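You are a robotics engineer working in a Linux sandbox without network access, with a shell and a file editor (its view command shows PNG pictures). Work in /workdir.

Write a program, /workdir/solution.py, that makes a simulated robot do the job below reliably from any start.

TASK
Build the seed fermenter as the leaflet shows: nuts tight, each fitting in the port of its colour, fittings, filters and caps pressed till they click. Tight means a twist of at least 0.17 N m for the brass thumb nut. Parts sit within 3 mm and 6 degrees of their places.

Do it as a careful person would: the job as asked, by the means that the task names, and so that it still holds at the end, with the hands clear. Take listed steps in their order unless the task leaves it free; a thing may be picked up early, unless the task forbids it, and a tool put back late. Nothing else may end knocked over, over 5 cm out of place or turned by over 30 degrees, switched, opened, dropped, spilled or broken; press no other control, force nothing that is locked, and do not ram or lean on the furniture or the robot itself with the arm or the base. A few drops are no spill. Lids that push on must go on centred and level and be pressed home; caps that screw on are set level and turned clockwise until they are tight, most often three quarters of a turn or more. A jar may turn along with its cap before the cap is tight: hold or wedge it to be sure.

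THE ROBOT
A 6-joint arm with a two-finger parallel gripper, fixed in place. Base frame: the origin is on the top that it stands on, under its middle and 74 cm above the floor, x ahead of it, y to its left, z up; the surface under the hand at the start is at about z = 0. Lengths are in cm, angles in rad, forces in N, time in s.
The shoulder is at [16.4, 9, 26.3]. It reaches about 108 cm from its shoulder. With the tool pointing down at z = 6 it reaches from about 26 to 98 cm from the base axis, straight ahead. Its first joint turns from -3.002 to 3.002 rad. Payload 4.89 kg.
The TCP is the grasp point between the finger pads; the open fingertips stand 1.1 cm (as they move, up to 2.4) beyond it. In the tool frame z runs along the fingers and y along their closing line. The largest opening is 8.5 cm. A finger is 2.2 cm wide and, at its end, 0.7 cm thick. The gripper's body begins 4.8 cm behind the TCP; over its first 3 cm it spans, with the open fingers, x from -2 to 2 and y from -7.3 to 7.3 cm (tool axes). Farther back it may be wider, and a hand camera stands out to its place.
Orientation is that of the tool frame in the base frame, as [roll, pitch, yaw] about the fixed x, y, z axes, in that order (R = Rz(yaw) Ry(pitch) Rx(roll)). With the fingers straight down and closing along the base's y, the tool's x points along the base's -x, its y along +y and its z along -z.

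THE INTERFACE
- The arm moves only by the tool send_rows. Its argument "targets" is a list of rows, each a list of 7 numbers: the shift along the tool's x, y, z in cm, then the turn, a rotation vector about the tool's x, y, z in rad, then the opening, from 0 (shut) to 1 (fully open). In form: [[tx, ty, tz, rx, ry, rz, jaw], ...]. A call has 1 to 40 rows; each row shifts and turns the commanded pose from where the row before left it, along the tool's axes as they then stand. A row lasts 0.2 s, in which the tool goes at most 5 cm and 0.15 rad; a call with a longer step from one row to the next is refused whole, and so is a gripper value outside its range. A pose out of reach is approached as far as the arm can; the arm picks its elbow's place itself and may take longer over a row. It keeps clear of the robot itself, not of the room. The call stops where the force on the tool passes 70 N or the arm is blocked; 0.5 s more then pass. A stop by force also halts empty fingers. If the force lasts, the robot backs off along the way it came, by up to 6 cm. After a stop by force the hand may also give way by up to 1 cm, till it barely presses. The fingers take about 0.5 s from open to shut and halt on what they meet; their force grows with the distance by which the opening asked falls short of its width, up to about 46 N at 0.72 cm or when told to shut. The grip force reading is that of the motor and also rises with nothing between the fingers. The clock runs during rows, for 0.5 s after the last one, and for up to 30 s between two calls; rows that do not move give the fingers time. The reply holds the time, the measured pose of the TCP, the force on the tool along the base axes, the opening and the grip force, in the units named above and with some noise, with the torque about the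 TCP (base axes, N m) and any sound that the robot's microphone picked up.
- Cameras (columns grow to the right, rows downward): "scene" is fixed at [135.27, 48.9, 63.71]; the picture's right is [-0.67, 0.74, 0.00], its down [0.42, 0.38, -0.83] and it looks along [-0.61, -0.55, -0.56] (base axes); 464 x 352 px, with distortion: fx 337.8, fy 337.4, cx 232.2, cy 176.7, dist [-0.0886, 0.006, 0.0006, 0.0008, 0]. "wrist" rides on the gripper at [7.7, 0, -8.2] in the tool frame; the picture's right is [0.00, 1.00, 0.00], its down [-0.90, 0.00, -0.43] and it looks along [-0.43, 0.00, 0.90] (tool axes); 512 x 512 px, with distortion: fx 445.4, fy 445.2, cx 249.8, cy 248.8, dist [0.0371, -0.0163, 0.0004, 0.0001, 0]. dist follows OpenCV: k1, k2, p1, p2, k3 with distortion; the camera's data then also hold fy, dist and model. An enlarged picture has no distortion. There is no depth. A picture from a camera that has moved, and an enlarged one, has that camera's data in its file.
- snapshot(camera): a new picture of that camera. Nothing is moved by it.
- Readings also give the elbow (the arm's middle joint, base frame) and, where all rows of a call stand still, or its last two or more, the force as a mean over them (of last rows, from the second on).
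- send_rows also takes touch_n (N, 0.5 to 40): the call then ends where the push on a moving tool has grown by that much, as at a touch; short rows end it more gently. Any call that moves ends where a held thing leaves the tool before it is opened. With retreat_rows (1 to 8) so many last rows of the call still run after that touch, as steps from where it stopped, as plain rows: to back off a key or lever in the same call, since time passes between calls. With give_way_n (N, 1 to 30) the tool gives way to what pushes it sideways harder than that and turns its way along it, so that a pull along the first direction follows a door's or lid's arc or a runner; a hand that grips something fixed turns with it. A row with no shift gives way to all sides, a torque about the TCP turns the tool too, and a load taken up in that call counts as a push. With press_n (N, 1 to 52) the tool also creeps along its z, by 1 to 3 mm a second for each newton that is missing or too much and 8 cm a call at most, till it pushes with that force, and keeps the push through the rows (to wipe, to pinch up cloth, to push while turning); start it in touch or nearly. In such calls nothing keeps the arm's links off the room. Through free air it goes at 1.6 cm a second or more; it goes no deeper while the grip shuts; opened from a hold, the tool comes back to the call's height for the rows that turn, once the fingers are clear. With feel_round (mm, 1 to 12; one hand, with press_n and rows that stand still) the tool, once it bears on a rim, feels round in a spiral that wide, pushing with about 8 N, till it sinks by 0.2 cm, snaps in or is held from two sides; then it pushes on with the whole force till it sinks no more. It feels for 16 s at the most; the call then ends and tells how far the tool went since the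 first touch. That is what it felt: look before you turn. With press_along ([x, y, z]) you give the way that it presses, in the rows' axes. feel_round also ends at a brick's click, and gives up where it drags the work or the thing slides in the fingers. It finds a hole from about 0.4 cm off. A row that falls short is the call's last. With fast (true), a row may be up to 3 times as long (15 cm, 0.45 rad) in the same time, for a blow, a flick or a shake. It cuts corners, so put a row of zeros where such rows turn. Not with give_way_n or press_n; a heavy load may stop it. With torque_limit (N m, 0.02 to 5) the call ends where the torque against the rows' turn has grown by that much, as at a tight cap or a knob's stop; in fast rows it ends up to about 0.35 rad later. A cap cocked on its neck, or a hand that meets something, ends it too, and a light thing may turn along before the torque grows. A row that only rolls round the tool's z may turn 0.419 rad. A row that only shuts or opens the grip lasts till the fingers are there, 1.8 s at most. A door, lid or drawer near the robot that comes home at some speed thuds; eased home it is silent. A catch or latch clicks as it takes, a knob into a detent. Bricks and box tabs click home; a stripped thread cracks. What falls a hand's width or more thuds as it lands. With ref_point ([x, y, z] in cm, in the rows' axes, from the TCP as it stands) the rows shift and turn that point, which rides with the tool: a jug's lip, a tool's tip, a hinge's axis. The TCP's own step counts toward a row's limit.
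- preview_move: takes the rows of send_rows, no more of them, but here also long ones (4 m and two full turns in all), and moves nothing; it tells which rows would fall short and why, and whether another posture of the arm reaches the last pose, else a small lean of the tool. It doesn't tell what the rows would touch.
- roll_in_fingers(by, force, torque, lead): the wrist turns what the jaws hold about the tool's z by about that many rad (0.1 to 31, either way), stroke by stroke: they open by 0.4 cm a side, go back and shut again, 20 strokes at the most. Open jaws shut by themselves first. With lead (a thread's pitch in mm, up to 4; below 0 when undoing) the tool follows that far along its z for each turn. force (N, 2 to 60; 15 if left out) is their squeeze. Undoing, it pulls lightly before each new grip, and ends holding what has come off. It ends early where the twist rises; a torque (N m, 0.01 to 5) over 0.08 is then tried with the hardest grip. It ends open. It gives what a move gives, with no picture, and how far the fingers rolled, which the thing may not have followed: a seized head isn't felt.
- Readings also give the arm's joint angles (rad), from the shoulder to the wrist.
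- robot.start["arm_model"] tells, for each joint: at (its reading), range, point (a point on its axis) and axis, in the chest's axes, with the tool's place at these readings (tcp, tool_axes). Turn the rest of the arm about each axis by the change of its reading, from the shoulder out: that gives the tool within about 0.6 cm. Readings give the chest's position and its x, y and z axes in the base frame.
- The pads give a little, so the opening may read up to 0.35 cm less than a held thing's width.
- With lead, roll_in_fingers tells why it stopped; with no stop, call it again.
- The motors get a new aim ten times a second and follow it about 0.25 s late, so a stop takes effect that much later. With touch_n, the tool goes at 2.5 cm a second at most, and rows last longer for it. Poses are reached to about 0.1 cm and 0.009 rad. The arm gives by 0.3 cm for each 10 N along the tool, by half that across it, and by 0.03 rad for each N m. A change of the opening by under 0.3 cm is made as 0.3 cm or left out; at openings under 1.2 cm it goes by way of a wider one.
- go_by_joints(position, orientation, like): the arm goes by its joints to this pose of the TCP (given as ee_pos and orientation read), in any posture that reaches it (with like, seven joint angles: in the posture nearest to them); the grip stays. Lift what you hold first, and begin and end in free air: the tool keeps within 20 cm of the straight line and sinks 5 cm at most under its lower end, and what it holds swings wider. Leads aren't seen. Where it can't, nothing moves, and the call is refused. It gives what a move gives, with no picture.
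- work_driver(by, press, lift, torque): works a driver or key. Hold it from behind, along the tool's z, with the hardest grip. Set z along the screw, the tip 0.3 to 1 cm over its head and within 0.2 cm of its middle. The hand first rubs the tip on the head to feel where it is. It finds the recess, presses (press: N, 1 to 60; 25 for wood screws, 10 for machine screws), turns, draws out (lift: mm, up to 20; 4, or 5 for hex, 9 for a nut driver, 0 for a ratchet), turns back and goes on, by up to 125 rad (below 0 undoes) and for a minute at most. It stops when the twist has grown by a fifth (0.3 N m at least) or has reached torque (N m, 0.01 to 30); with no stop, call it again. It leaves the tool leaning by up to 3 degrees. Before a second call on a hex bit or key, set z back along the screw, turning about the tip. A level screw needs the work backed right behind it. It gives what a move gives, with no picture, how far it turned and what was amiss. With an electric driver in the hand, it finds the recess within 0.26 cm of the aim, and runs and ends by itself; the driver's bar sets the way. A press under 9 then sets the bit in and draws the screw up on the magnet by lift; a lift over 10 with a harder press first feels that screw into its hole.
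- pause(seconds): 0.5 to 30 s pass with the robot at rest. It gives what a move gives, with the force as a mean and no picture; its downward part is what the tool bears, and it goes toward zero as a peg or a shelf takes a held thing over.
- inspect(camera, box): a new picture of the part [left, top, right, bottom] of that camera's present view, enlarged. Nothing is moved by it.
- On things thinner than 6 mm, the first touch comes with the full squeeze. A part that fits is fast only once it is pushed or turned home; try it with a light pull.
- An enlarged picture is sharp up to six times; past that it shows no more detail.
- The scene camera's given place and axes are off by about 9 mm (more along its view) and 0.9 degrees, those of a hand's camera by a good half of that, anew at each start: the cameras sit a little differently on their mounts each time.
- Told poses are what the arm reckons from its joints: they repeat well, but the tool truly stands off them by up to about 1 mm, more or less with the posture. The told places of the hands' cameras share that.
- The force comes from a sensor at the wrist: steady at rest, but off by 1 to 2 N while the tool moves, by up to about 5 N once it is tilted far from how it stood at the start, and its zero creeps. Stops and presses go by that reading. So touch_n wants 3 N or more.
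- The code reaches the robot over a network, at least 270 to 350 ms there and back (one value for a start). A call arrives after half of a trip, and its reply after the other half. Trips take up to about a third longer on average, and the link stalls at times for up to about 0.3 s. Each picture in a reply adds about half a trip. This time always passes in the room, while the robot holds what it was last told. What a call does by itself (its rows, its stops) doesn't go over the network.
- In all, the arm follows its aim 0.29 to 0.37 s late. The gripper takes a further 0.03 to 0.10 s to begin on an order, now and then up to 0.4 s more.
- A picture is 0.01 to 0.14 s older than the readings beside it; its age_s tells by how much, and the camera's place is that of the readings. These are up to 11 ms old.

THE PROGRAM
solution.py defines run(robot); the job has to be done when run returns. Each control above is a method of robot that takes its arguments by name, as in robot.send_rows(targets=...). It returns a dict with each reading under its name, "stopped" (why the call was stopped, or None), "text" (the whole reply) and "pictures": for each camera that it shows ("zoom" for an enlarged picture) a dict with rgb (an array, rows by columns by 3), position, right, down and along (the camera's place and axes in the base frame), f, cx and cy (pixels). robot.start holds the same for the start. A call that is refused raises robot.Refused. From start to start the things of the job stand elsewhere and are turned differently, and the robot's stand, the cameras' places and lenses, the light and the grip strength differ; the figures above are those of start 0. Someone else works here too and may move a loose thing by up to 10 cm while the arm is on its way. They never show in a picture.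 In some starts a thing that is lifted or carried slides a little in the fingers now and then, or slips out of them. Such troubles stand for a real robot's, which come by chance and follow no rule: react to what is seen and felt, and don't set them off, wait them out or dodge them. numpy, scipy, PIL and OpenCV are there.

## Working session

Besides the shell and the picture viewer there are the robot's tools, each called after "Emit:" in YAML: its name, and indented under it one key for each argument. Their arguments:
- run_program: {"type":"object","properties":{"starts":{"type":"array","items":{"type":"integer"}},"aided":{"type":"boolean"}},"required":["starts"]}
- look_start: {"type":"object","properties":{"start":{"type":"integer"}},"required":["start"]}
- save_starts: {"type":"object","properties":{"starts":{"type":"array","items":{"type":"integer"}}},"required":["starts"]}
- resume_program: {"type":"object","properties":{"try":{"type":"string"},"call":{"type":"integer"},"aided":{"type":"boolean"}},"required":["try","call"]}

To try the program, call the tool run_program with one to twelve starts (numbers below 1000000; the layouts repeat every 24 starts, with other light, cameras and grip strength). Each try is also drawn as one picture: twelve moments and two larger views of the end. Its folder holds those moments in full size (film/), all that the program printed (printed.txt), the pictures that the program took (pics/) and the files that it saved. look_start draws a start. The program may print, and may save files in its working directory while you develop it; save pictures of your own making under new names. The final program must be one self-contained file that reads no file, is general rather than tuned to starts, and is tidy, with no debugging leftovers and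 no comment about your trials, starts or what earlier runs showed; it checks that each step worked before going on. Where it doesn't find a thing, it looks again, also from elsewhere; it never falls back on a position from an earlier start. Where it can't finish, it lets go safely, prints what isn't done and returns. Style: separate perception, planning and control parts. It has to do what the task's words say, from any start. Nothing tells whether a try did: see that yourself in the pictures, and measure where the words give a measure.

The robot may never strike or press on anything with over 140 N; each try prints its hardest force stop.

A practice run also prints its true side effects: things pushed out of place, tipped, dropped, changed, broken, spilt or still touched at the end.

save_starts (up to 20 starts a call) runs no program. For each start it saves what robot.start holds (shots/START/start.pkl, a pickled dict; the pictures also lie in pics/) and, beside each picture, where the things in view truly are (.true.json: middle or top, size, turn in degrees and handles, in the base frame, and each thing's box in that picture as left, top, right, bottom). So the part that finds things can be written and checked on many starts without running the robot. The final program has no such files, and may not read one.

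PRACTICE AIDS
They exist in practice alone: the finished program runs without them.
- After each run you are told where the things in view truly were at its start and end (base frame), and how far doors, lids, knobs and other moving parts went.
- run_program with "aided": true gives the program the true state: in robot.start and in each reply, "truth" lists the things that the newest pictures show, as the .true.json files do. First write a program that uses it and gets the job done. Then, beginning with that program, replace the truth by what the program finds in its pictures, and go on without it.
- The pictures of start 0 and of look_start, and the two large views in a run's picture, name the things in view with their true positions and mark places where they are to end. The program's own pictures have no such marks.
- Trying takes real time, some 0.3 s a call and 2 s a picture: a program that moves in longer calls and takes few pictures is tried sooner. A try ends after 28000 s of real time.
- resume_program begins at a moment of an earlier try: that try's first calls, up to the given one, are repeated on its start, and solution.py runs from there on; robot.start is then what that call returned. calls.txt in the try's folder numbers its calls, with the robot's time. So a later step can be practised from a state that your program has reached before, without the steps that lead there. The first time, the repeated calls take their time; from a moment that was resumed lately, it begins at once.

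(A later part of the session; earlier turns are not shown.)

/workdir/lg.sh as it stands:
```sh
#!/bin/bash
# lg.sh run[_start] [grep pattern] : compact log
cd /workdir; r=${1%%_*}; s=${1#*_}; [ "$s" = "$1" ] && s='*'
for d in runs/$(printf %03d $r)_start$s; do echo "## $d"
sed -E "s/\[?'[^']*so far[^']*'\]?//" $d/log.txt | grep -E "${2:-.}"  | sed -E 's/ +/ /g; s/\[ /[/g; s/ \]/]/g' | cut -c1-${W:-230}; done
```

Emit:
run_program:
  starts: [0,1,2,3,4,5,6,7,8,9]
  aided: true

```text
start 0: the program ran to its end; ended at 2947 s after 1023 calls; force stops 0; side effects: ws condenser on the floor; ws inlet on the floor; ws stopper on the floor; picture: runs/035_start0/film.png
truly, at the start (base frame, cm): fermenter vessel middle [72.0, -1.3, 7.5], turned 172.0 degrees; steel turbine middle [92.5, 2.4, 1.2], turned 173.0 degrees; white spacer sleeve middle [85.9, 1.9, 1.0], turned -148.0 degrees; teal impeller middle [97.8, 8.9, 1.2], turned 157.0 degrees; red seal ring middle [110.8, -2.2, 0.6], turned -161.0 degrees; beige head plate middle [93.1, -10.7, 1.7], turned -179.0 degrees; purple spindle cap middle [97.9, 0.1, 0.7], turned -149.0 degrees; brass thumb nut middle [63.8, 12.2, 0.9], turned -179.0 degrees; brass thumb nut middle [50.7, -6.5, 0.9], turned -173.0 degrees; brass thumb nut middle [41.4, -2.5, 0.9], turned -144.0 degrees; red acidity probe middle [39.3, -18.7, 7.1], turned 169.0 degrees; blue oxygen probe middle [56.6, -22.0, 7.1], turned 169.0 degrees; yellow temperature sensor middle [43.6, -19.5, 7.0], turned 169.0 degrees; green air sparger middle [34.9, -17.9, 7.5], turned 169.0 degrees; orange sample pipe middle [52.2, -21.2, 7.0], turned 169.0 degrees; black blanking bung middle [60.9, -22.8, 9.8], turned 169.0 degrees
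truly, at the end (base frame, cm): fermenter vessel middle [71.9, -1.3, 7.5], turned 172.0 degrees; steel turbine middle [71.9, -1.3, 5.2], turned -65.0 degrees; white spacer sleeve middle [71.9, -1.4, 7.4], turned -150.0 degrees; teal impeller middle [110.3, 7.0, 1.2], turned 129.0 degrees; beige head plate middle [71.8, -2.3, 14.5], turned 172.0 degrees; purple spindle cap middle [97.0, 1.1, 0.7], turned -154.0 degrees; brass thumb nut middle [71.0, -7.9, 15.4], turned 126.0 degrees; brass thumb nut middle [78.2, 0.6, 15.4], turned -148.0 degrees; brass thumb nut middle [66.4, 2.3, 15.4], turned -136.0 degrees; red acidity probe middle [9.8, 5.6, 0.7], turned -169.0 degrees; blue oxygen probe middle [69.8, -4.0, 11.9], turned -21.0 degrees; yellow temperature sensor middle [75.4, -1.8, 11.8], turned -165.0 degrees; green air sparger middle [68.5, -0.8, 12.3], turned -136.0 degrees; orange sample pipe middle [94.9, -7.2, 0.7], turned -81.0 degrees; black blanking bung middle [70.6, 2.0, 14.6], turned -164.0 degrees; white exhaust filter middle [49.4, 3.4, 1.5], turned -152.0 degrees

start 1: the program ran to its end; ended at 5491 s after 1481 calls; force stops 0; side effects: ws turbine on the floor; picture: runs/035_start1/film.png
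truly, at the start (base frame, cm): fermenter vessel middle [71.1, -7.6, 7.5], turned -177.0 degrees; steel turbine middle [86.0, 15.1, 1.2], turned 167.0 degrees; white spacer sleeve middle [80.6, 12.7, 1.0], turned -179.0 degrees; teal impeller middle [97.1, 6.4, 1.2], turned -172.0 degrees; red seal ring middle [109.9, -0.2, 0.6], turned 178.0 degrees; beige head plate middle [91.4, -8.1, 1.7], turned -155.0 degrees; purple spindle cap middle [103.3, 8.6, 0.7], turned -175.0 degrees; brass thumb nut middle [52.8, -2.3, 0.9], turned 152.0 degrees; brass thumb nut middle [53.4, -8.5, 0.9], turned 161.0 degrees; brass thumb nut middle [46.8, 5.5, 0.9], turned -179.0 degrees; red acidity probe middle [34.7, -19.5, 7.1], turned 180.0 degrees; blue oxygen probe middle [52.3, -19.5, 7.1], turned 180.0 degrees; yellow temperature sensor middle [39.1, -19.5, 7.0], turned 180.0 degrees; green air sparger middle [30.3, -19.5, 7.5], turned 180.0 degrees; orange sample pipe middle [47.9, -19.5, 7.0], turned 180.0 degrees; black blanking bung middle [56.7, -19.5, 9.8], turned 180.0 degrees
truly, at the end (base frame, cm): fermenter vessel middle [71.4, -8.2, 7.5], turned 178.0 degrees; white spacer sleeve middle [80.6, 12.7, 1.0], turned -179.0 degrees; teal impeller middle [97.1, 6.4, 1.2], turned -172.0 degrees; red seal ring middle [71.5, -8.1, 12.2], turned 161.0 degrees; beige head plate middle [71.3, -9.2, 14.5], turned 177.0 degrees; purple spindle cap middle [103.3, 8.6, 0.7], turned -175.0 degrees; brass thumb nut middle [65.6, -5.1, 15.4], turned -121.0 degrees; brass thumb nut middle [71.1, -14.8, 15.4], turned 179.0 degrees; brass thumb nut middle [83.5, 5.7, 1.2], turned 32.0 degrees; red acidity probe middle [84.1, -3.8, 0.8], turned 179.0 degrees; blue oxygen probe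 middle [69.5, -11.1, 11.9], turned -164.0 degrees; yellow temperature sensor middle [74.9, -8.3, 11.8], turned 175.0 degrees; green air sparger middle [67.9, -8.0, 12.3], turned -69.0 degrees; orange sample pipe middle [73.3, -5.2, 11.8], turned -170.0 degrees; black blanking bung middle [69.8, -5.1, 14.6], turned -137.0 degrees; green inlet filter middle [67.9, -8.0, 19.6], turned -177.0 degrees

start 2: the program ran to its end; ended at 4364 s after 1238 calls; force stops 0; side effects: ws turbine on the floor; picture: runs/035_start2/film.png
truly, at the start (base frame, cm): fermenter vessel middle [71.3, -0.2, 7.5], turned 165.0 degrees; steel turbine middle [73.1, 13.9, 1.2], turned 143.0 degrees; white spacer sleeve middle [92.0, 2.3, 1.0], turned 171.0 degrees; teal impeller middle [97.0, 4.4, 1.2], turned -164.0 degrees; red seal ring middle [109.4, -2.3, 0.6], turned 147.0 degrees; beige head plate middle [91.7, -9.2, 1.7], turned 168.0 degrees; purple spindle cap middle [101.1, 15.5, 0.7], turned 155.0 degrees; brass thumb nut middle [56.9, 2.9, 0.9], turned -155.0 degrees; brass thumb nut middle [52.1, -0.5, 0.9], turned 172.0 degrees; red acidity probe middle [39.4, -23.8, 7.1], turned -160.0 degrees; blue oxygen probe middle [56.0, -17.7, 7.1], turned -160.0 degrees; yellow temperature sensor middle [43.6, -22.3, 7.0], turned -160.0 degrees; green air sparger middle [35.3, -25.3, 7.5], turned -160.0 degrees; orange sample pipe middle [51.8, -19.3, 7.0], turned -160.0 degrees; black blanking bung middle [60.1, -16.2, 9.8], turned -160.0 degrees; green inlet filter middle [62.0, 13.9, 1.5], turned -156.0 degrees
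truly, at the end (base frame, cm): fermenter vessel middle [71.3, -0.2, 7.5], turned 165.0 degrees; white spacer sleeve middle [92.0, 2.3, 1.0], turned 171.0 degrees; teal impeller middle [97.0, 4.4, 1.2], turned -164.0 degrees; red seal ring middle [71.3, -0.2, 12.2], turned 139.0 degrees; beige head plate middle [71.1, -1.2, 14.5], turned 165.0 degrees; purple spindle cap middle [101.1, 15.5, 0.7], turned 155.0 degrees; brass thumb nut middle [77.8, 0.9, 15.4], turned -130.0 degrees; brass thumb nut middle [66.2, 4.0, 15.4], turned 95.0 degrees; brass thumb nut middle [69.6, -6.6, 15.4], turned -148.0 degrees; red acidity probe middle [64.7, -32.9, 0.8], turned 156.0 degrees; yellow temperature sensor middle [74.8, -1.1, 11.8], turned -134.0 degrees; green air sparger middle [40.8, -45.1, 0.9], turned 84.0 degrees; orange sample pipe middle [73.8, 2.2, 11.8], turned -117.0 degrees; black blanking bung middle [70.5, 3.1, 14.6], turned -141.0 degrees; green inlet filter middle [62.0, 13.9, 1.5], turned -156.0 degrees; orange sample cap middle [73.8, 2.2, 17.9], turned -156.0 degrees

start 3: the program ran to its end; ended at 2732 s after 1084 calls; force stops 0; side effects: ws tip on the floor; ws nut0 on the floor; ws oxygen was dropped, not set down; ws plate was dropped, not set down; ws condenser was dropped, not set down; picture: runs/035_start3/film.png
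truly, at the start (base frame, cm): fermenter vessel middle [73.3, -3.6, 7.5], turned 169.0 degrees; steel turbine middle [73.3, 14.3, 1.2], turned -166.0 degrees; white spacer sleeve middle [92.5, 13.8, 1.0], turned -168.0 degrees; teal impeller middle [86.7, 15.7, 1.2], turned -169.0 degrees; red seal ring middle [111.0, 2.5, 0.6], turned 171.0 degrees; beige head plate middle [94.5, -3.5, 1.7], turned 173.0 degrees; purple spindle cap middle [98.0, 13.5, 0.7], turned -170.0 degrees; brass thumb nut middle [61.0, 0.3, 0.9], turned -175.0 degrees; brass thumb nut middle [51.2, 5.4, 0.9], turned 166.0 degrees; brass thumb nut middle [45.5, 2.0, 0.9], turned 157.0 degrees; red acidity probe middle [31.0, -10.8, 7.1], turned -168.0 degrees; blue oxygen probe middle [48.2, -7.2, 7.1], turned -168.0 degrees; yellow temperature sensor middle [35.3, -9.9, 7.0], turned -168.0 degrees; green air sparger middle [26.7, -11.7, 7.5], turned -168.0 degrees; orange sample pipe middle [43.9, -8.1, 7.0], turned -168.0 degrees; black blanking bung middle [52.5, -6.3, 9.8], turned -168.0 degrees
truly, at the end (base frame, cm): fermenter vessel middle [73.3, -3.6, 7.5], turned 169.0 degrees; steel turbine middle [73.3, -3.6, 5.2], turned 164.0 degrees; beige head plate middle [73.2, -4.6, 14.5], turned 169.0 degrees; brass thumb nut middle [63.8, -2.9, 0.9], turned -70.0 degrees; brass thumb nut middle [68.0, 0.2, 15.4], turned 29.0 degrees; red acidity probe middle [74.6, -7.0, 11.9], turned -112.0 degrees; yellow temperature sensor middle [38.2, -10.1, 1.5], turned -154.0 degrees; green air sparger middle [70.0, -3.0, 12.3], turned -118.0 degrees; orange sample pipe middle [75.7, -1.0, 11.8], turned -154.0 degrees; black blanking bung middle [72.3, -0.4, 14.6], turned -154.0 degrees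; green inlet filter middle [70.0, -3.0, 19.6], turned -171.0 degrees; orange sample cap middle [75.7, -1.0, 17.9], turned -142.0 degrees; finned condenser middle [73.4, -3.7, 18.2], turned 144.0 degrees; white exhaust filter middle [73.4, -3.7, 22.4], turned 180.0 degrees; fermenter leaflet middle [95.7, -32.8, 13.3], turned -176.0 degrees; probe holder middle [39.6, -9.0, 4.6], turned -168.0 degrees

start 4: the program ran to its end; ended at 3709 s after 1343 calls; force stops 0; side effects: none; picture: runs/035_start4/film.png
truly, at the start (base frame, cm): fermenter vessel middle [70.9, -2.2, 7.5], turned -179.0 degrees; steel turbine middle [84.3, 10.2, 1.2], turned -168.0 degrees; white spacer sleeve middle [90.3, 15.3, 1.0], turned -159.0 degrees; teal impeller middle [100.3, 12.8, 1.2], turned -176.0 degrees; red seal ring middle [110.2, -5.3, 0.6], turned -159.0 degrees; beige head plate middle [90.9, -7.6, 1.7], turned -171.0 degrees; purple spindle cap middle [108.7, 5.4, 0.7], turned -164.0 degrees; brass thumb nut middle [59.0, 1.2, 0.9], turned -168.0 degrees; brass thumb nut middle [62.4, 13.0, 0.9], turned 174.0 degrees; brass thumb nut middle [50.1, 2.8, 0.9], turned 167.0 degrees; red acidity probe middle [34.5, -11.1, 7.1], turned -172.0 degrees; blue oxygen probe middle [51.9, -8.5, 7.1], turned -172.0 degrees; yellow temperature sensor middle [38.8, -10.4, 7.0], turned -172.0 degrees; green air sparger middle [30.1, -11.7, 7.5], turned -172.0 degrees; orange sample pipe middle [47.6, -9.1, 7.0], turned -172.0 degrees; black blanking bung middle [56.3, -7.9, 9.8], turned -172.0 degrees
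truly, at the end (base frame, cm): fermenter vessel middle [70.9, -2.2, 7.5], turned -179.0 degrees; steel turbine middle [70.9, -2.2, 5.2], turned 176.0 degrees; beige head plate middle [70.9, -3.2, 14.5], turned -179.0 degrees; purple spindle cap middle [128.0, 1.9, 0.7], turned 26.0 degrees; brass thumb nut middle [76.8, 0.7, 15.4], turned 154.0 degrees; brass thumb nut middle [64.9, 0.5, 15.4], turned 10.0 degrees; red acidity probe middle [72.6, -5.2, 11.9], turned -148.0 degrees; blue oxygen probe middle [69.1, -5.2, 11.9], turned -174.0 degrees; yellow temperature sensor middle [74.3, -2.1, 11.8], turned 34.0 degrees; green air sparger middle [67.3, -2.2, 12.3], turned -111.0 degrees; orange sample pipe middle [72.5, 0.9, 11.8], turned -83.0 degrees; black blanking bung middle [75.1, -33.2, 0.9], turned 175.0 degrees; green inlet filter middle [67.3, -2.2, 19.6], turned 169.0 degrees; orange sample cap middle [72.5, 0.9, 17.9], turned -154.0 degrees; finned condenser middle [70.8, -2.2, 18.2], turned -3.0 degrees; white exhaust filter middle [70.8, -2.2, 22.4], turned -10.0 degrees

start 5: the program ran to its end; ended at 4256 s after 1660 calls; force stops 0; side effects: none; picture: runs/035_start5/film.png
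truly, at the start (base frame, cm): fermenter vessel middle [70.2, -5.3, 7.5], turned 172.0 degrees; steel turbine middle [78.8, 14.9, 1.2], turned 152.0 degrees; white spacer sleeve middle [82.4, 6.9, 1.0], turned 153.0 degrees; teal impeller middle [93.6, 5.1, 1.2], turned 160.0 degrees; red seal ring middle [106.6, -5.6, 0.6], turned 160.0 degrees; beige head plate middle [89.4, -7.6, 1.7], turned 179.0 degrees; purple spindle cap middle [103.7, 8.2, 0.7], turned 177.0 degrees; brass thumb nut middle [64.1, 13.9, 0.9], turned -174.0 degrees; brass thumb nut middle [63.5, 6.8, 0.9], turned 178.0 degrees; brass thumb nut middle [56.9, 15.5, 0.9], turned -149.0 degrees; red acidity probe middle [33.3, -12.0, 7.1], turned -173.0 degrees; blue oxygen probe middle [50.8, -10.0, 7.1], turned -173.0 degrees; yellow temperature sensor middle [37.7, -11.5, 7.0], turned -173.0 degrees; green air sparger middle [29.0, -12.6, 7.5], turned -173.0 degrees; orange sample pipe middle [46.4, -10.5, 7.0], turned -173.0 degrees; black blanking bung middle [55.2, -9.5, 9.8], turned -173.0 degrees
truly, at the end (base frame, cm): fermenter vessel middle [70.2, -5.3, 7.5], turned 172.0 degrees; steel turbine middle [70.2, -5.3, 5.2], turned 114.0 degrees; beige head plate middle [70.1, -6.2, 14.5], turned 172.0 degrees; brass thumb nut middle [76.5, -3.3, 15.4], turned -102.0 degrees; brass thumb nut middle [69.3, -11.8, 15.4], turned 153.0 degrees; brass thumb nut middle [64.6, -1.7, 15.4], turned 171.0 degrees; red acidity probe middle [71.6, -8.5, 11.9], turned 176.0 degrees; blue oxygen probe middle [68.1, -8.0, 11.9], turned -157.0 degrees; yellow temperature sensor middle [73.7, -5.7, 11.8], turned -151.0 degrees; green air sparger middle [66.8, -4.8, 12.3], turned 134.0 degrees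; orange sample pipe middle [72.4, -2.5, 11.8], turned -19.0 degrees; black blanking bung middle [68.9, -2.0, 14.6], turned -145.0 degrees; green inlet filter middle [66.8, -4.8, 19.6], turned -138.0 degrees; orange sample cap middle [72.4, -2.5, 17.9], turned -147.0 degrees; finned condenser middle [70.2, -5.2, 18.2], turned -106.0 degrees; white exhaust filter middle [70.2, -5.2, 22.4], turned 10.0 degrees

start 6: the program ran to its end; ended at 5276 s after 1780 calls; force stops 0; side effects: none; picture: runs/035_start6/film.png
truly, at the start (base frame, cm): fermenter vessel middle [70.7, -4.9, 7.5], turned -170.0 degrees; steel turbine middle [75.0, 13.1, 1.2], turned -142.0 degrees; white spacer sleeve middle [81.9, 16.4, 1.0], turned 172.0 degrees; teal impeller middle [97.2, 10.1, 1.2], turned -158.0 degrees; red seal ring middle [110.1, 0.8, 0.6], turned -146.0 degrees; beige head plate middle [90.3, -2.5, 1.7], turned 169.0 degrees; purple spindle cap middle [93.4, 15.4, 0.7], turned -178.0 degrees; brass thumb nut middle [68.3, 8.6, 0.9], turned 156.0 degrees; brass thumb nut middle [55.1, 0.3, 0.9], turned 160.0 degrees; brass thumb nut middle [56.7, 4.8, 0.9], turned -171.0 degrees; red acidity probe middle [34.3, -13.3, 7.1], turned -170.0 degrees; blue oxygen probe middle [51.7, -10.2, 7.1], turned -170.0 degrees; yellow temperature sensor middle [38.7, -12.5, 7.0], turned -170.0 degrees; green air sparger middle [30.0, -14.1, 7.5], turned -170.0 degrees; orange sample pipe middle [47.3, -11.0, 7.0], turned -170.0 degrees; black blanking bung middle [56.0, -9.5, 9.8], turned -170.0 degrees
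truly, at the end (base frame, cm): fermenter vessel middle [72.0, -6.1, 7.5], turned 176.0 degrees; red seal ring middle [72.0, -6.2, 12.2], turned -166.0 degrees; beige head plate middle [72.0, -7.1, 14.5], turned 176.0 degrees; brass thumb nut middle [71.5, -12.7, 15.4], turned 123.0 degrees; brass thumb nut middle [78.1, -3.7, 15.4], turned 142.0 degrees; brass thumb nut middle [66.2, -2.9, 15.4], turned 160.0 degrees; red acidity probe middle [87.4, -12.7, 0.8], turned 149.0 degrees; blue oxygen probe middle [70.1, -9.0, 11.9], turned -106.0 degrees; yellow temperature sensor middle [75.6, -6.3, 11.8], turned -139.0 degrees; green air sparger middle [41.3, -20.2, 0.8], turned 62.0 degrees; orange sample pipe middle [74.0, -3.2, 11.8], turned 112.0 degrees; black blanking bung middle [55.2, -7.0, 9.8], turned 17.0 degrees; green inlet filter middle [56.5, 12.2, 1.5], turned 172.0 degrees; orange sample cap middle [74.0, -3.2, 17.9], turned 104.0 degrees; finned condenser middle [42.3, -9.8, 11.2], turned -167.0 degrees; white exhaust filter middle [39.6, 0.4, 1.5], turned -152.0 degrees

start 7: the program ran to its end; ended at 3979 s after 1360 calls; force stops 0; side effects: none; picture: runs/035_start7/film.png
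truly, at the start (base frame, cm): fermenter vessel middle [69.3, -0.7, 7.5], turned 176.0 degrees; steel turbine middle [82.2, 10.3, 1.2], turned -180.0 degrees; white spacer sleeve middle [80.2, 15.0, 1.0], turned -148.0 degrees; teal impeller middle [97.0, 14.8, 1.2], turned -173.0 degrees; red seal ring middle [108.9, -0.8, 0.6], turned 160.0 degrees; beige head plate middle [92.5, -2.7, 1.7], turned 180.0 degrees; purple spindle cap middle [103.5, 16.6, 0.7], turned 166.0 degrees; brass thumb nut middle [55.8, -5.0, 0.9], turned 162.0 degrees; brass thumb nut middle [64.9, 11.9, 0.9], turned 178.0 degrees; brass thumb nut middle [57.4, 2.1, 0.9], turned 154.0 degrees; red acidity probe middle [36.6, -17.5, 7.1], turned 170.0 degrees; blue oxygen probe middle [53.9, -20.6, 7.1], turned 170.0 degrees; yellow temperature sensor middle [40.9, -18.3, 7.0], turned 170.0 degrees; green air sparger middle [32.2, -16.7, 7.5], turned 170.0 degrees; orange sample pipe middle [49.6, -19.8, 7.0], turned 170.0 degrees; black blanking bung middle [58.2, -21.4, 9.8], turned 170.0 degrees
truly, at the end (base frame, cm): fermenter vessel middle [69.3, -0.7, 7.5], turned 176.0 degrees; steel turbine middle [69.3, -0.7, 5.2], turned 175.0 degrees; beige head plate middle [69.2, -1.7, 14.5], turned 176.0 degrees; brass thumb nut middle [68.9, -7.3, 15.4], turned 66.0 degrees; brass thumb nut middle [63.6, 2.5, 15.4], turned 11.0 degrees; brass thumb nut middle [75.5, 1.6, 15.4], turned 147.0 degrees; red acidity probe middle [70.8, -3.8, 11.9], turned 74.0 degrees; blue oxygen probe middle [67.3, -3.6, 11.9], turned 156.0 degrees; yellow temperature sensor middle [72.7, -0.9, 11.8], turned 161.0 degrees; green air sparger middle [65.7, -0.4, 12.3], turned 24.0 degrees; orange sample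 pipe middle [62.3, -20.9, 0.9], turned 46.0 degrees; black blanking bung middle [67.7, 2.5, 14.6], turned 20.0 degrees; green inlet filter middle [65.7, -0.4, 19.6], turned 40.0 degrees; orange sample cap middle [50.5, 8.3, 0.9], turned -160.0 degrees; finned condenser middle [45.5, -19.8, 1.7], turned 116.0 degrees; white exhaust filter middle [43.5, 12.1, 1.5], turned -154.0 degrees

start 8: the program ran to its end; ended at 4610 s after 1519 calls; force stops 0; side effects: none; picture: runs/035_start8/film.png
truly, at the start (base frame, cm): fermenter vessel middle [70.9, 0.7, 7.5], turned -178.0 degrees; steel turbine middle [80.9, 15.4, 1.2], turned -166.0 degrees; white spacer sleeve middle [87.0, 15.8, 1.0], turned -178.0 degrees; teal impeller middle [97.5, 14.8, 1.2], turned 162.0 degrees; red seal ring middle [108.4, -8.8, 0.6], turned -153.0 degrees; beige head plate middle [90.2, -5.1, 1.7], turned -160.0 degrees; purple spindle cap middle [109.5, 11.3, 0.7], turned 162.0 degrees; brass thumb nut middle [58.3, 3.9, 0.9], turned 152.0 degrees; brass thumb nut middle [55.7, 15.3, 0.9], turned -151.0 degrees; brass thumb nut middle [45.4, -1.8, 0.9], turned 175.0 degrees; red acidity probe middle [42.7, -16.8, 7.1], turned 168.0 degrees; blue oxygen probe middle [59.9, -20.5, 7.1], turned 168.0 degrees; yellow temperature sensor middle [47.0, -17.7, 7.0], turned 168.0 degrees; green air sparger middle [38.4, -15.9, 7.5], turned 168.0 degrees; orange sample pipe middle [55.6, -19.6, 7.0], turned 168.0 degrees; black blanking bung middle [64.2, -21.4, 9.8], turned 168.0 degrees
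truly, at the end (base frame, cm): fermenter vessel middle [70.9, 0.7, 7.5], turned -178.0 degrees; beige head plate middle [70.9, -0.3, 14.5], turned -178.0 degrees; brass thumb nut middle [71.2, -5.9, 15.4], turned -110.0 degrees; brass thumb nut middle [64.8, 3.3, 15.4], turned -177.0 degrees; brass thumb nut middle [76.8, 3.8, 15.4], turned 149.0 degrees; red acidity probe middle [42.5, 1.1, 0.8], turned -19.0 degrees; blue oxygen probe middle [69.3, -2.4, 11.9], turned 34.0 degrees; yellow temperature sensor middle [74.4, 0.8, 11.8], turned -158.0 degrees; green air sparger middle [67.4, 0.5, 12.3], turned -136.0 degrees; orange sample pipe middle [72.5, 3.8, 11.8], turned -102.0 degrees; black blanking bung middle [59.8, -18.1, 1.5], turned 113.0 degrees; green inlet filter middle [13.8, 8.8, 1.2], turned -5.0 degrees; orange sample cap middle [72.5, 3.8, 17.9], turned -157.0 degrees; finned condenser middle [61.1, -42.1, 1.1], turned 23.0 degrees; white exhaust filter middle [43.6, 10.2, 1.5], turned -166.0 degrees; fermenter leaflet middle [97.9, -29.0, 13.3], turned -176.0 degrees

start 9: the program ran to its end; ended at 2918 s after 1086 calls; force stops 0; side effects: ws tip on the floor; ws nut2 on the floor; ws stopper on the floor; picture: runs/035_start9/film.png
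truly, at the start (base frame, cm): fermenter vessel middle [70.6, 0.0, 7.5], turned -173.0 degrees; steel turbine middle [77.3, 16.2, 1.2], turned 176.0 degrees; white spacer sleeve middle [84.0, 14.7, 1.0], turned -161.0 degrees; teal impeller middle [99.9, 12.2, 1.2], turned -155.0 degrees; red seal ring middle [109.9, -0.1, 0.6], turned -166.0 degrees; beige head plate middle [91.0, -5.3, 1.7], turned -167.0 degrees; purple spindle cap middle [106.3, 9.3, 0.7], turned -178.0 degrees; brass thumb nut middle [68.4, 14.4, 0.9], turned 150.0 degrees; brass thumb nut middle [51.2, 1.4, 0.9], turned -179.0 degrees; brass thumb nut middle [55.9, 1.3, 0.9], turned 153.0 degrees; red acidity probe middle [33.2, -8.7, 7.1], turned 161.0 degrees; blue oxygen probe middle [49.9, -14.3, 7.1], turned 161.0 degrees; yellow temperature sensor middle [37.4, -10.1, 7.0], turned 161.0 degrees; green air sparger middle [29.1, -7.3, 7.5], turned 161.0 degrees; orange sample pipe middle [45.7, -12.9, 7.0], turned 161.0 degrees; black blanking bung middle [54.1, -15.7, 9.8], turned 161.0 degrees
truly, at the end (base frame, cm): fermenter vessel middle [70.6, 0.0, 7.5], turned -173.0 degrees; red seal ring middle [70.6, -0.1, 12.2], turned -153.0 degrees; beige head plate middle [70.8, -1.0, 14.5], turned -173.0 degrees; brass thumb nut middle [71.5, -6.6, 15.4], turned 35.0 degrees; brass thumb nut middle [64.3, 2.0, 15.4], turned 176.0 degrees; red acidity probe middle [72.8, -2.8, 11.9], turned -105.0 degrees; blue oxygen probe middle [69.3, -3.2, 11.9], turned 173.0 degrees; yellow temperature sensor middle [74.2, 0.5, 11.8], turned -177.0 degrees; green air sparger middle [48.7, -8.6, 1.0], turned -87.0 degrees; orange sample pipe middle [72.0, 3.2, 11.8], turned 24.0 degrees; black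 blanking bung middle [68.6, 2.8, 14.6], turned -152.0 degrees; green inlet filter middle [51.3, 6.2, 1.5], turned -169.0 degrees; finned condenser middle [70.7, 0.0, 18.2], turned -164.0 degrees; white exhaust filter middle [70.7, 0.0, 22.4], turned -175.0 degrees; probe holder middle [41.6, -11.6, 4.6], turned 161.0 degrees; fermenter leaflet middle [95.0, -30.9, 13.3], turned -170.0 degrees
```

```bash
cd /workdir; ./lg.sh 35 'DONE|FAILED' | sed -E 's/\[[0-9]+\|[0-9]+\] //' | awk '/^##/{print; next} /DONE/{d++; next} {print substr($0,1,150); f++} END{print d, f}'
```

```text
## runs/035_start0
FAILED impeller the impeller is not found [('teal impeller', [110.9, 4.5, 1.2], 0)]
FAILED acidity probe the acidity probe is not found [('red acidity probe', [9.8, 5.6, 0.7], 88)]
FAILED sample pipe there is no clear way [('orange sample pipe', [94.9, -7.3, 3.1], 87)]
FAILED condenser the condenser is not found []
FAILED inlet filter the inlet filter is not found []
## runs/035_start1
FAILED turbine the turbine is not found [('steel turbine', [-71.2, -56.1, -72.8], 180)]
FAILED acidity probe the acidity probe is not where it was [('red acidity probe', [34.7, -19.5, 7.1], 0)]
FAILED condenser the condenser is not found []
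## runs/035_start2
FAILED turbine the turbine is not found [('steel turbine', [85.4, 27.2, -27.8], 40)]
FAILED acidity probe the acidity probe cannot be reached [('red acidity probe', [39.4, -23.8, 7.1], 0)]
FAILED air sparger the air sparger is not found [('green air sparger', [35.3, -25.3, 7.5], 0)]
## runs/035_start3
FAILED spindle cap the spindle cap is not found [('purple spindle cap', [59.6, 145.8, -73.3], 89)]
FAILED thumb nut the thumb nut is not found [('brass thumb nut', [68.9, -21.1, -72.8], 90), ('brass thumb nut', [51.2, 5.4, 0.9], 0), ('brass thumb nu
FAILED thumb nut there is no clear way [('brass thumb nut', [68.9, -21.1, -72.8], 90), ('brass thumb nut', [63.8, -2.9, 0.9], 180), ('brass thumb nut'
FAILED temperature sensor the temperature sensor is not found [('yellow temperature sensor', [38.2, -10.1, 1.5], 91)]
## runs/035_start4
FAILED spindle cap the spindle cap is not found [('purple spindle cap', [128.0, 1.9, 0.7], 180)]
FAILED thumb nut there is no clear way [('brass thumb nut', [61.8, -6.3, 0.9], 180), ('brass thumb nut', [62.4, 13.0, 0.9], 0), ('brass thumb nut', [5
FAILED blanking bung the blanking bung is not found [('black blanking bung', [75.1, -33.2, 0.9], 90)]
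## runs/035_start5
## runs/035_start6
FAILED blanking bung the head plate is not where it was [('black blanking bung', [68.5, -2.2, 18.9], 1)]
FAILED acidity probe the acidity probe does not go into its place [('red acidity probe', [34.9, -13.5, 16.3], 1)]
FAILED air sparger the air sparger does not go into its place [('green air sparger', [30.3, -13.7, 16.9], 0)]
FAILED condenser the condenser is not found []
## runs/035_start7
FAILED sample pipe the sample pipe is not found [('orange sample pipe', [62.3, -20.9, 0.9], 90)]
FAILED condenser the condenser is not found []
## runs/035_start8
FAILED blanking bung the blanking bung cannot be reached [('black blanking bung', [59.8, -18.1, 1.5], 90)]
FAILED acidity probe the acidity probe is not where it was [('red acidity probe', [41.8, 1.3, 0.8], 88)]
FAILED condenser the condenser cannot be reached []
FAILED inlet filter the inlet filter is not found []
## runs/035_start9
FAILED spindle cap the spindle cap is not found [('purple spindle cap', [60.5, 100.5, -73.3], 0)]
FAILED thumb nut the thumb nut is not found [('brass thumb nut', [71.5, -6.6, 15.4], 0), ('brass thumb nut', [51.2, 1.4, 0.9], 0), ('brass thumb nut',
FAILED air sparger there is no clear way [('green air sparger', [53.7, -8.7, 42.6], 90)]
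FAILED sample cap the sample cap is not found []
141 32
```

```bash
cd /workdir; ls; wc -l src/*; cat build.sh
```

```text
a_.py
an1.py
b_.py
bak
base.py
build.sh
cal1.py
cal2.py
cal3.py
cal4.py
cal5.py
cal6.py
cfg.json
cl.py
dev.py
dev2.py
e1.py
e2.py
e_.py
ed.py
idstat.py
keep
lg.sh
lgd.sh
mont.py
mount0.pkl
o1.txt
o2.txt
pics
qs.py
runs
shots
solution.py
src
start0
t1.py
t10.py
t11.py
t12.py
t13.py
t2.py
t3.py
t4.py
t5.py
t6.py
t7.py
t8.py
t9.py
v
x1.py
x2.py
x3.py
x4.py
x5.py
x6.py
x7.py
   156 src/devtail.py
    89 src/kin.py
    92 src/p0_head.py
   329 src/p1_parts.py
   454 src/p2_vision.py
   372 src/p3_plan.py
   117 src/p4_control.py
   357 src/p5_job.py
   389 src/p6_build.py
   203 src/vis.py
  2558 total
#!/bin/bash
# build.sh [final] | build.sh '{"stop":"sleeve","resume":[10,120],"script":"x.py"}'
cd /workdir
if [ "$1" = final ]; then cat src/p[0-9]*.py > solution.py; else cat src/p[0-9]*.py src/devtail.py > solution.py; echo "${1:-{\}}" > cfg.json; fi
python3 -m py_compile solution.py && rm -rf __pycache__
```

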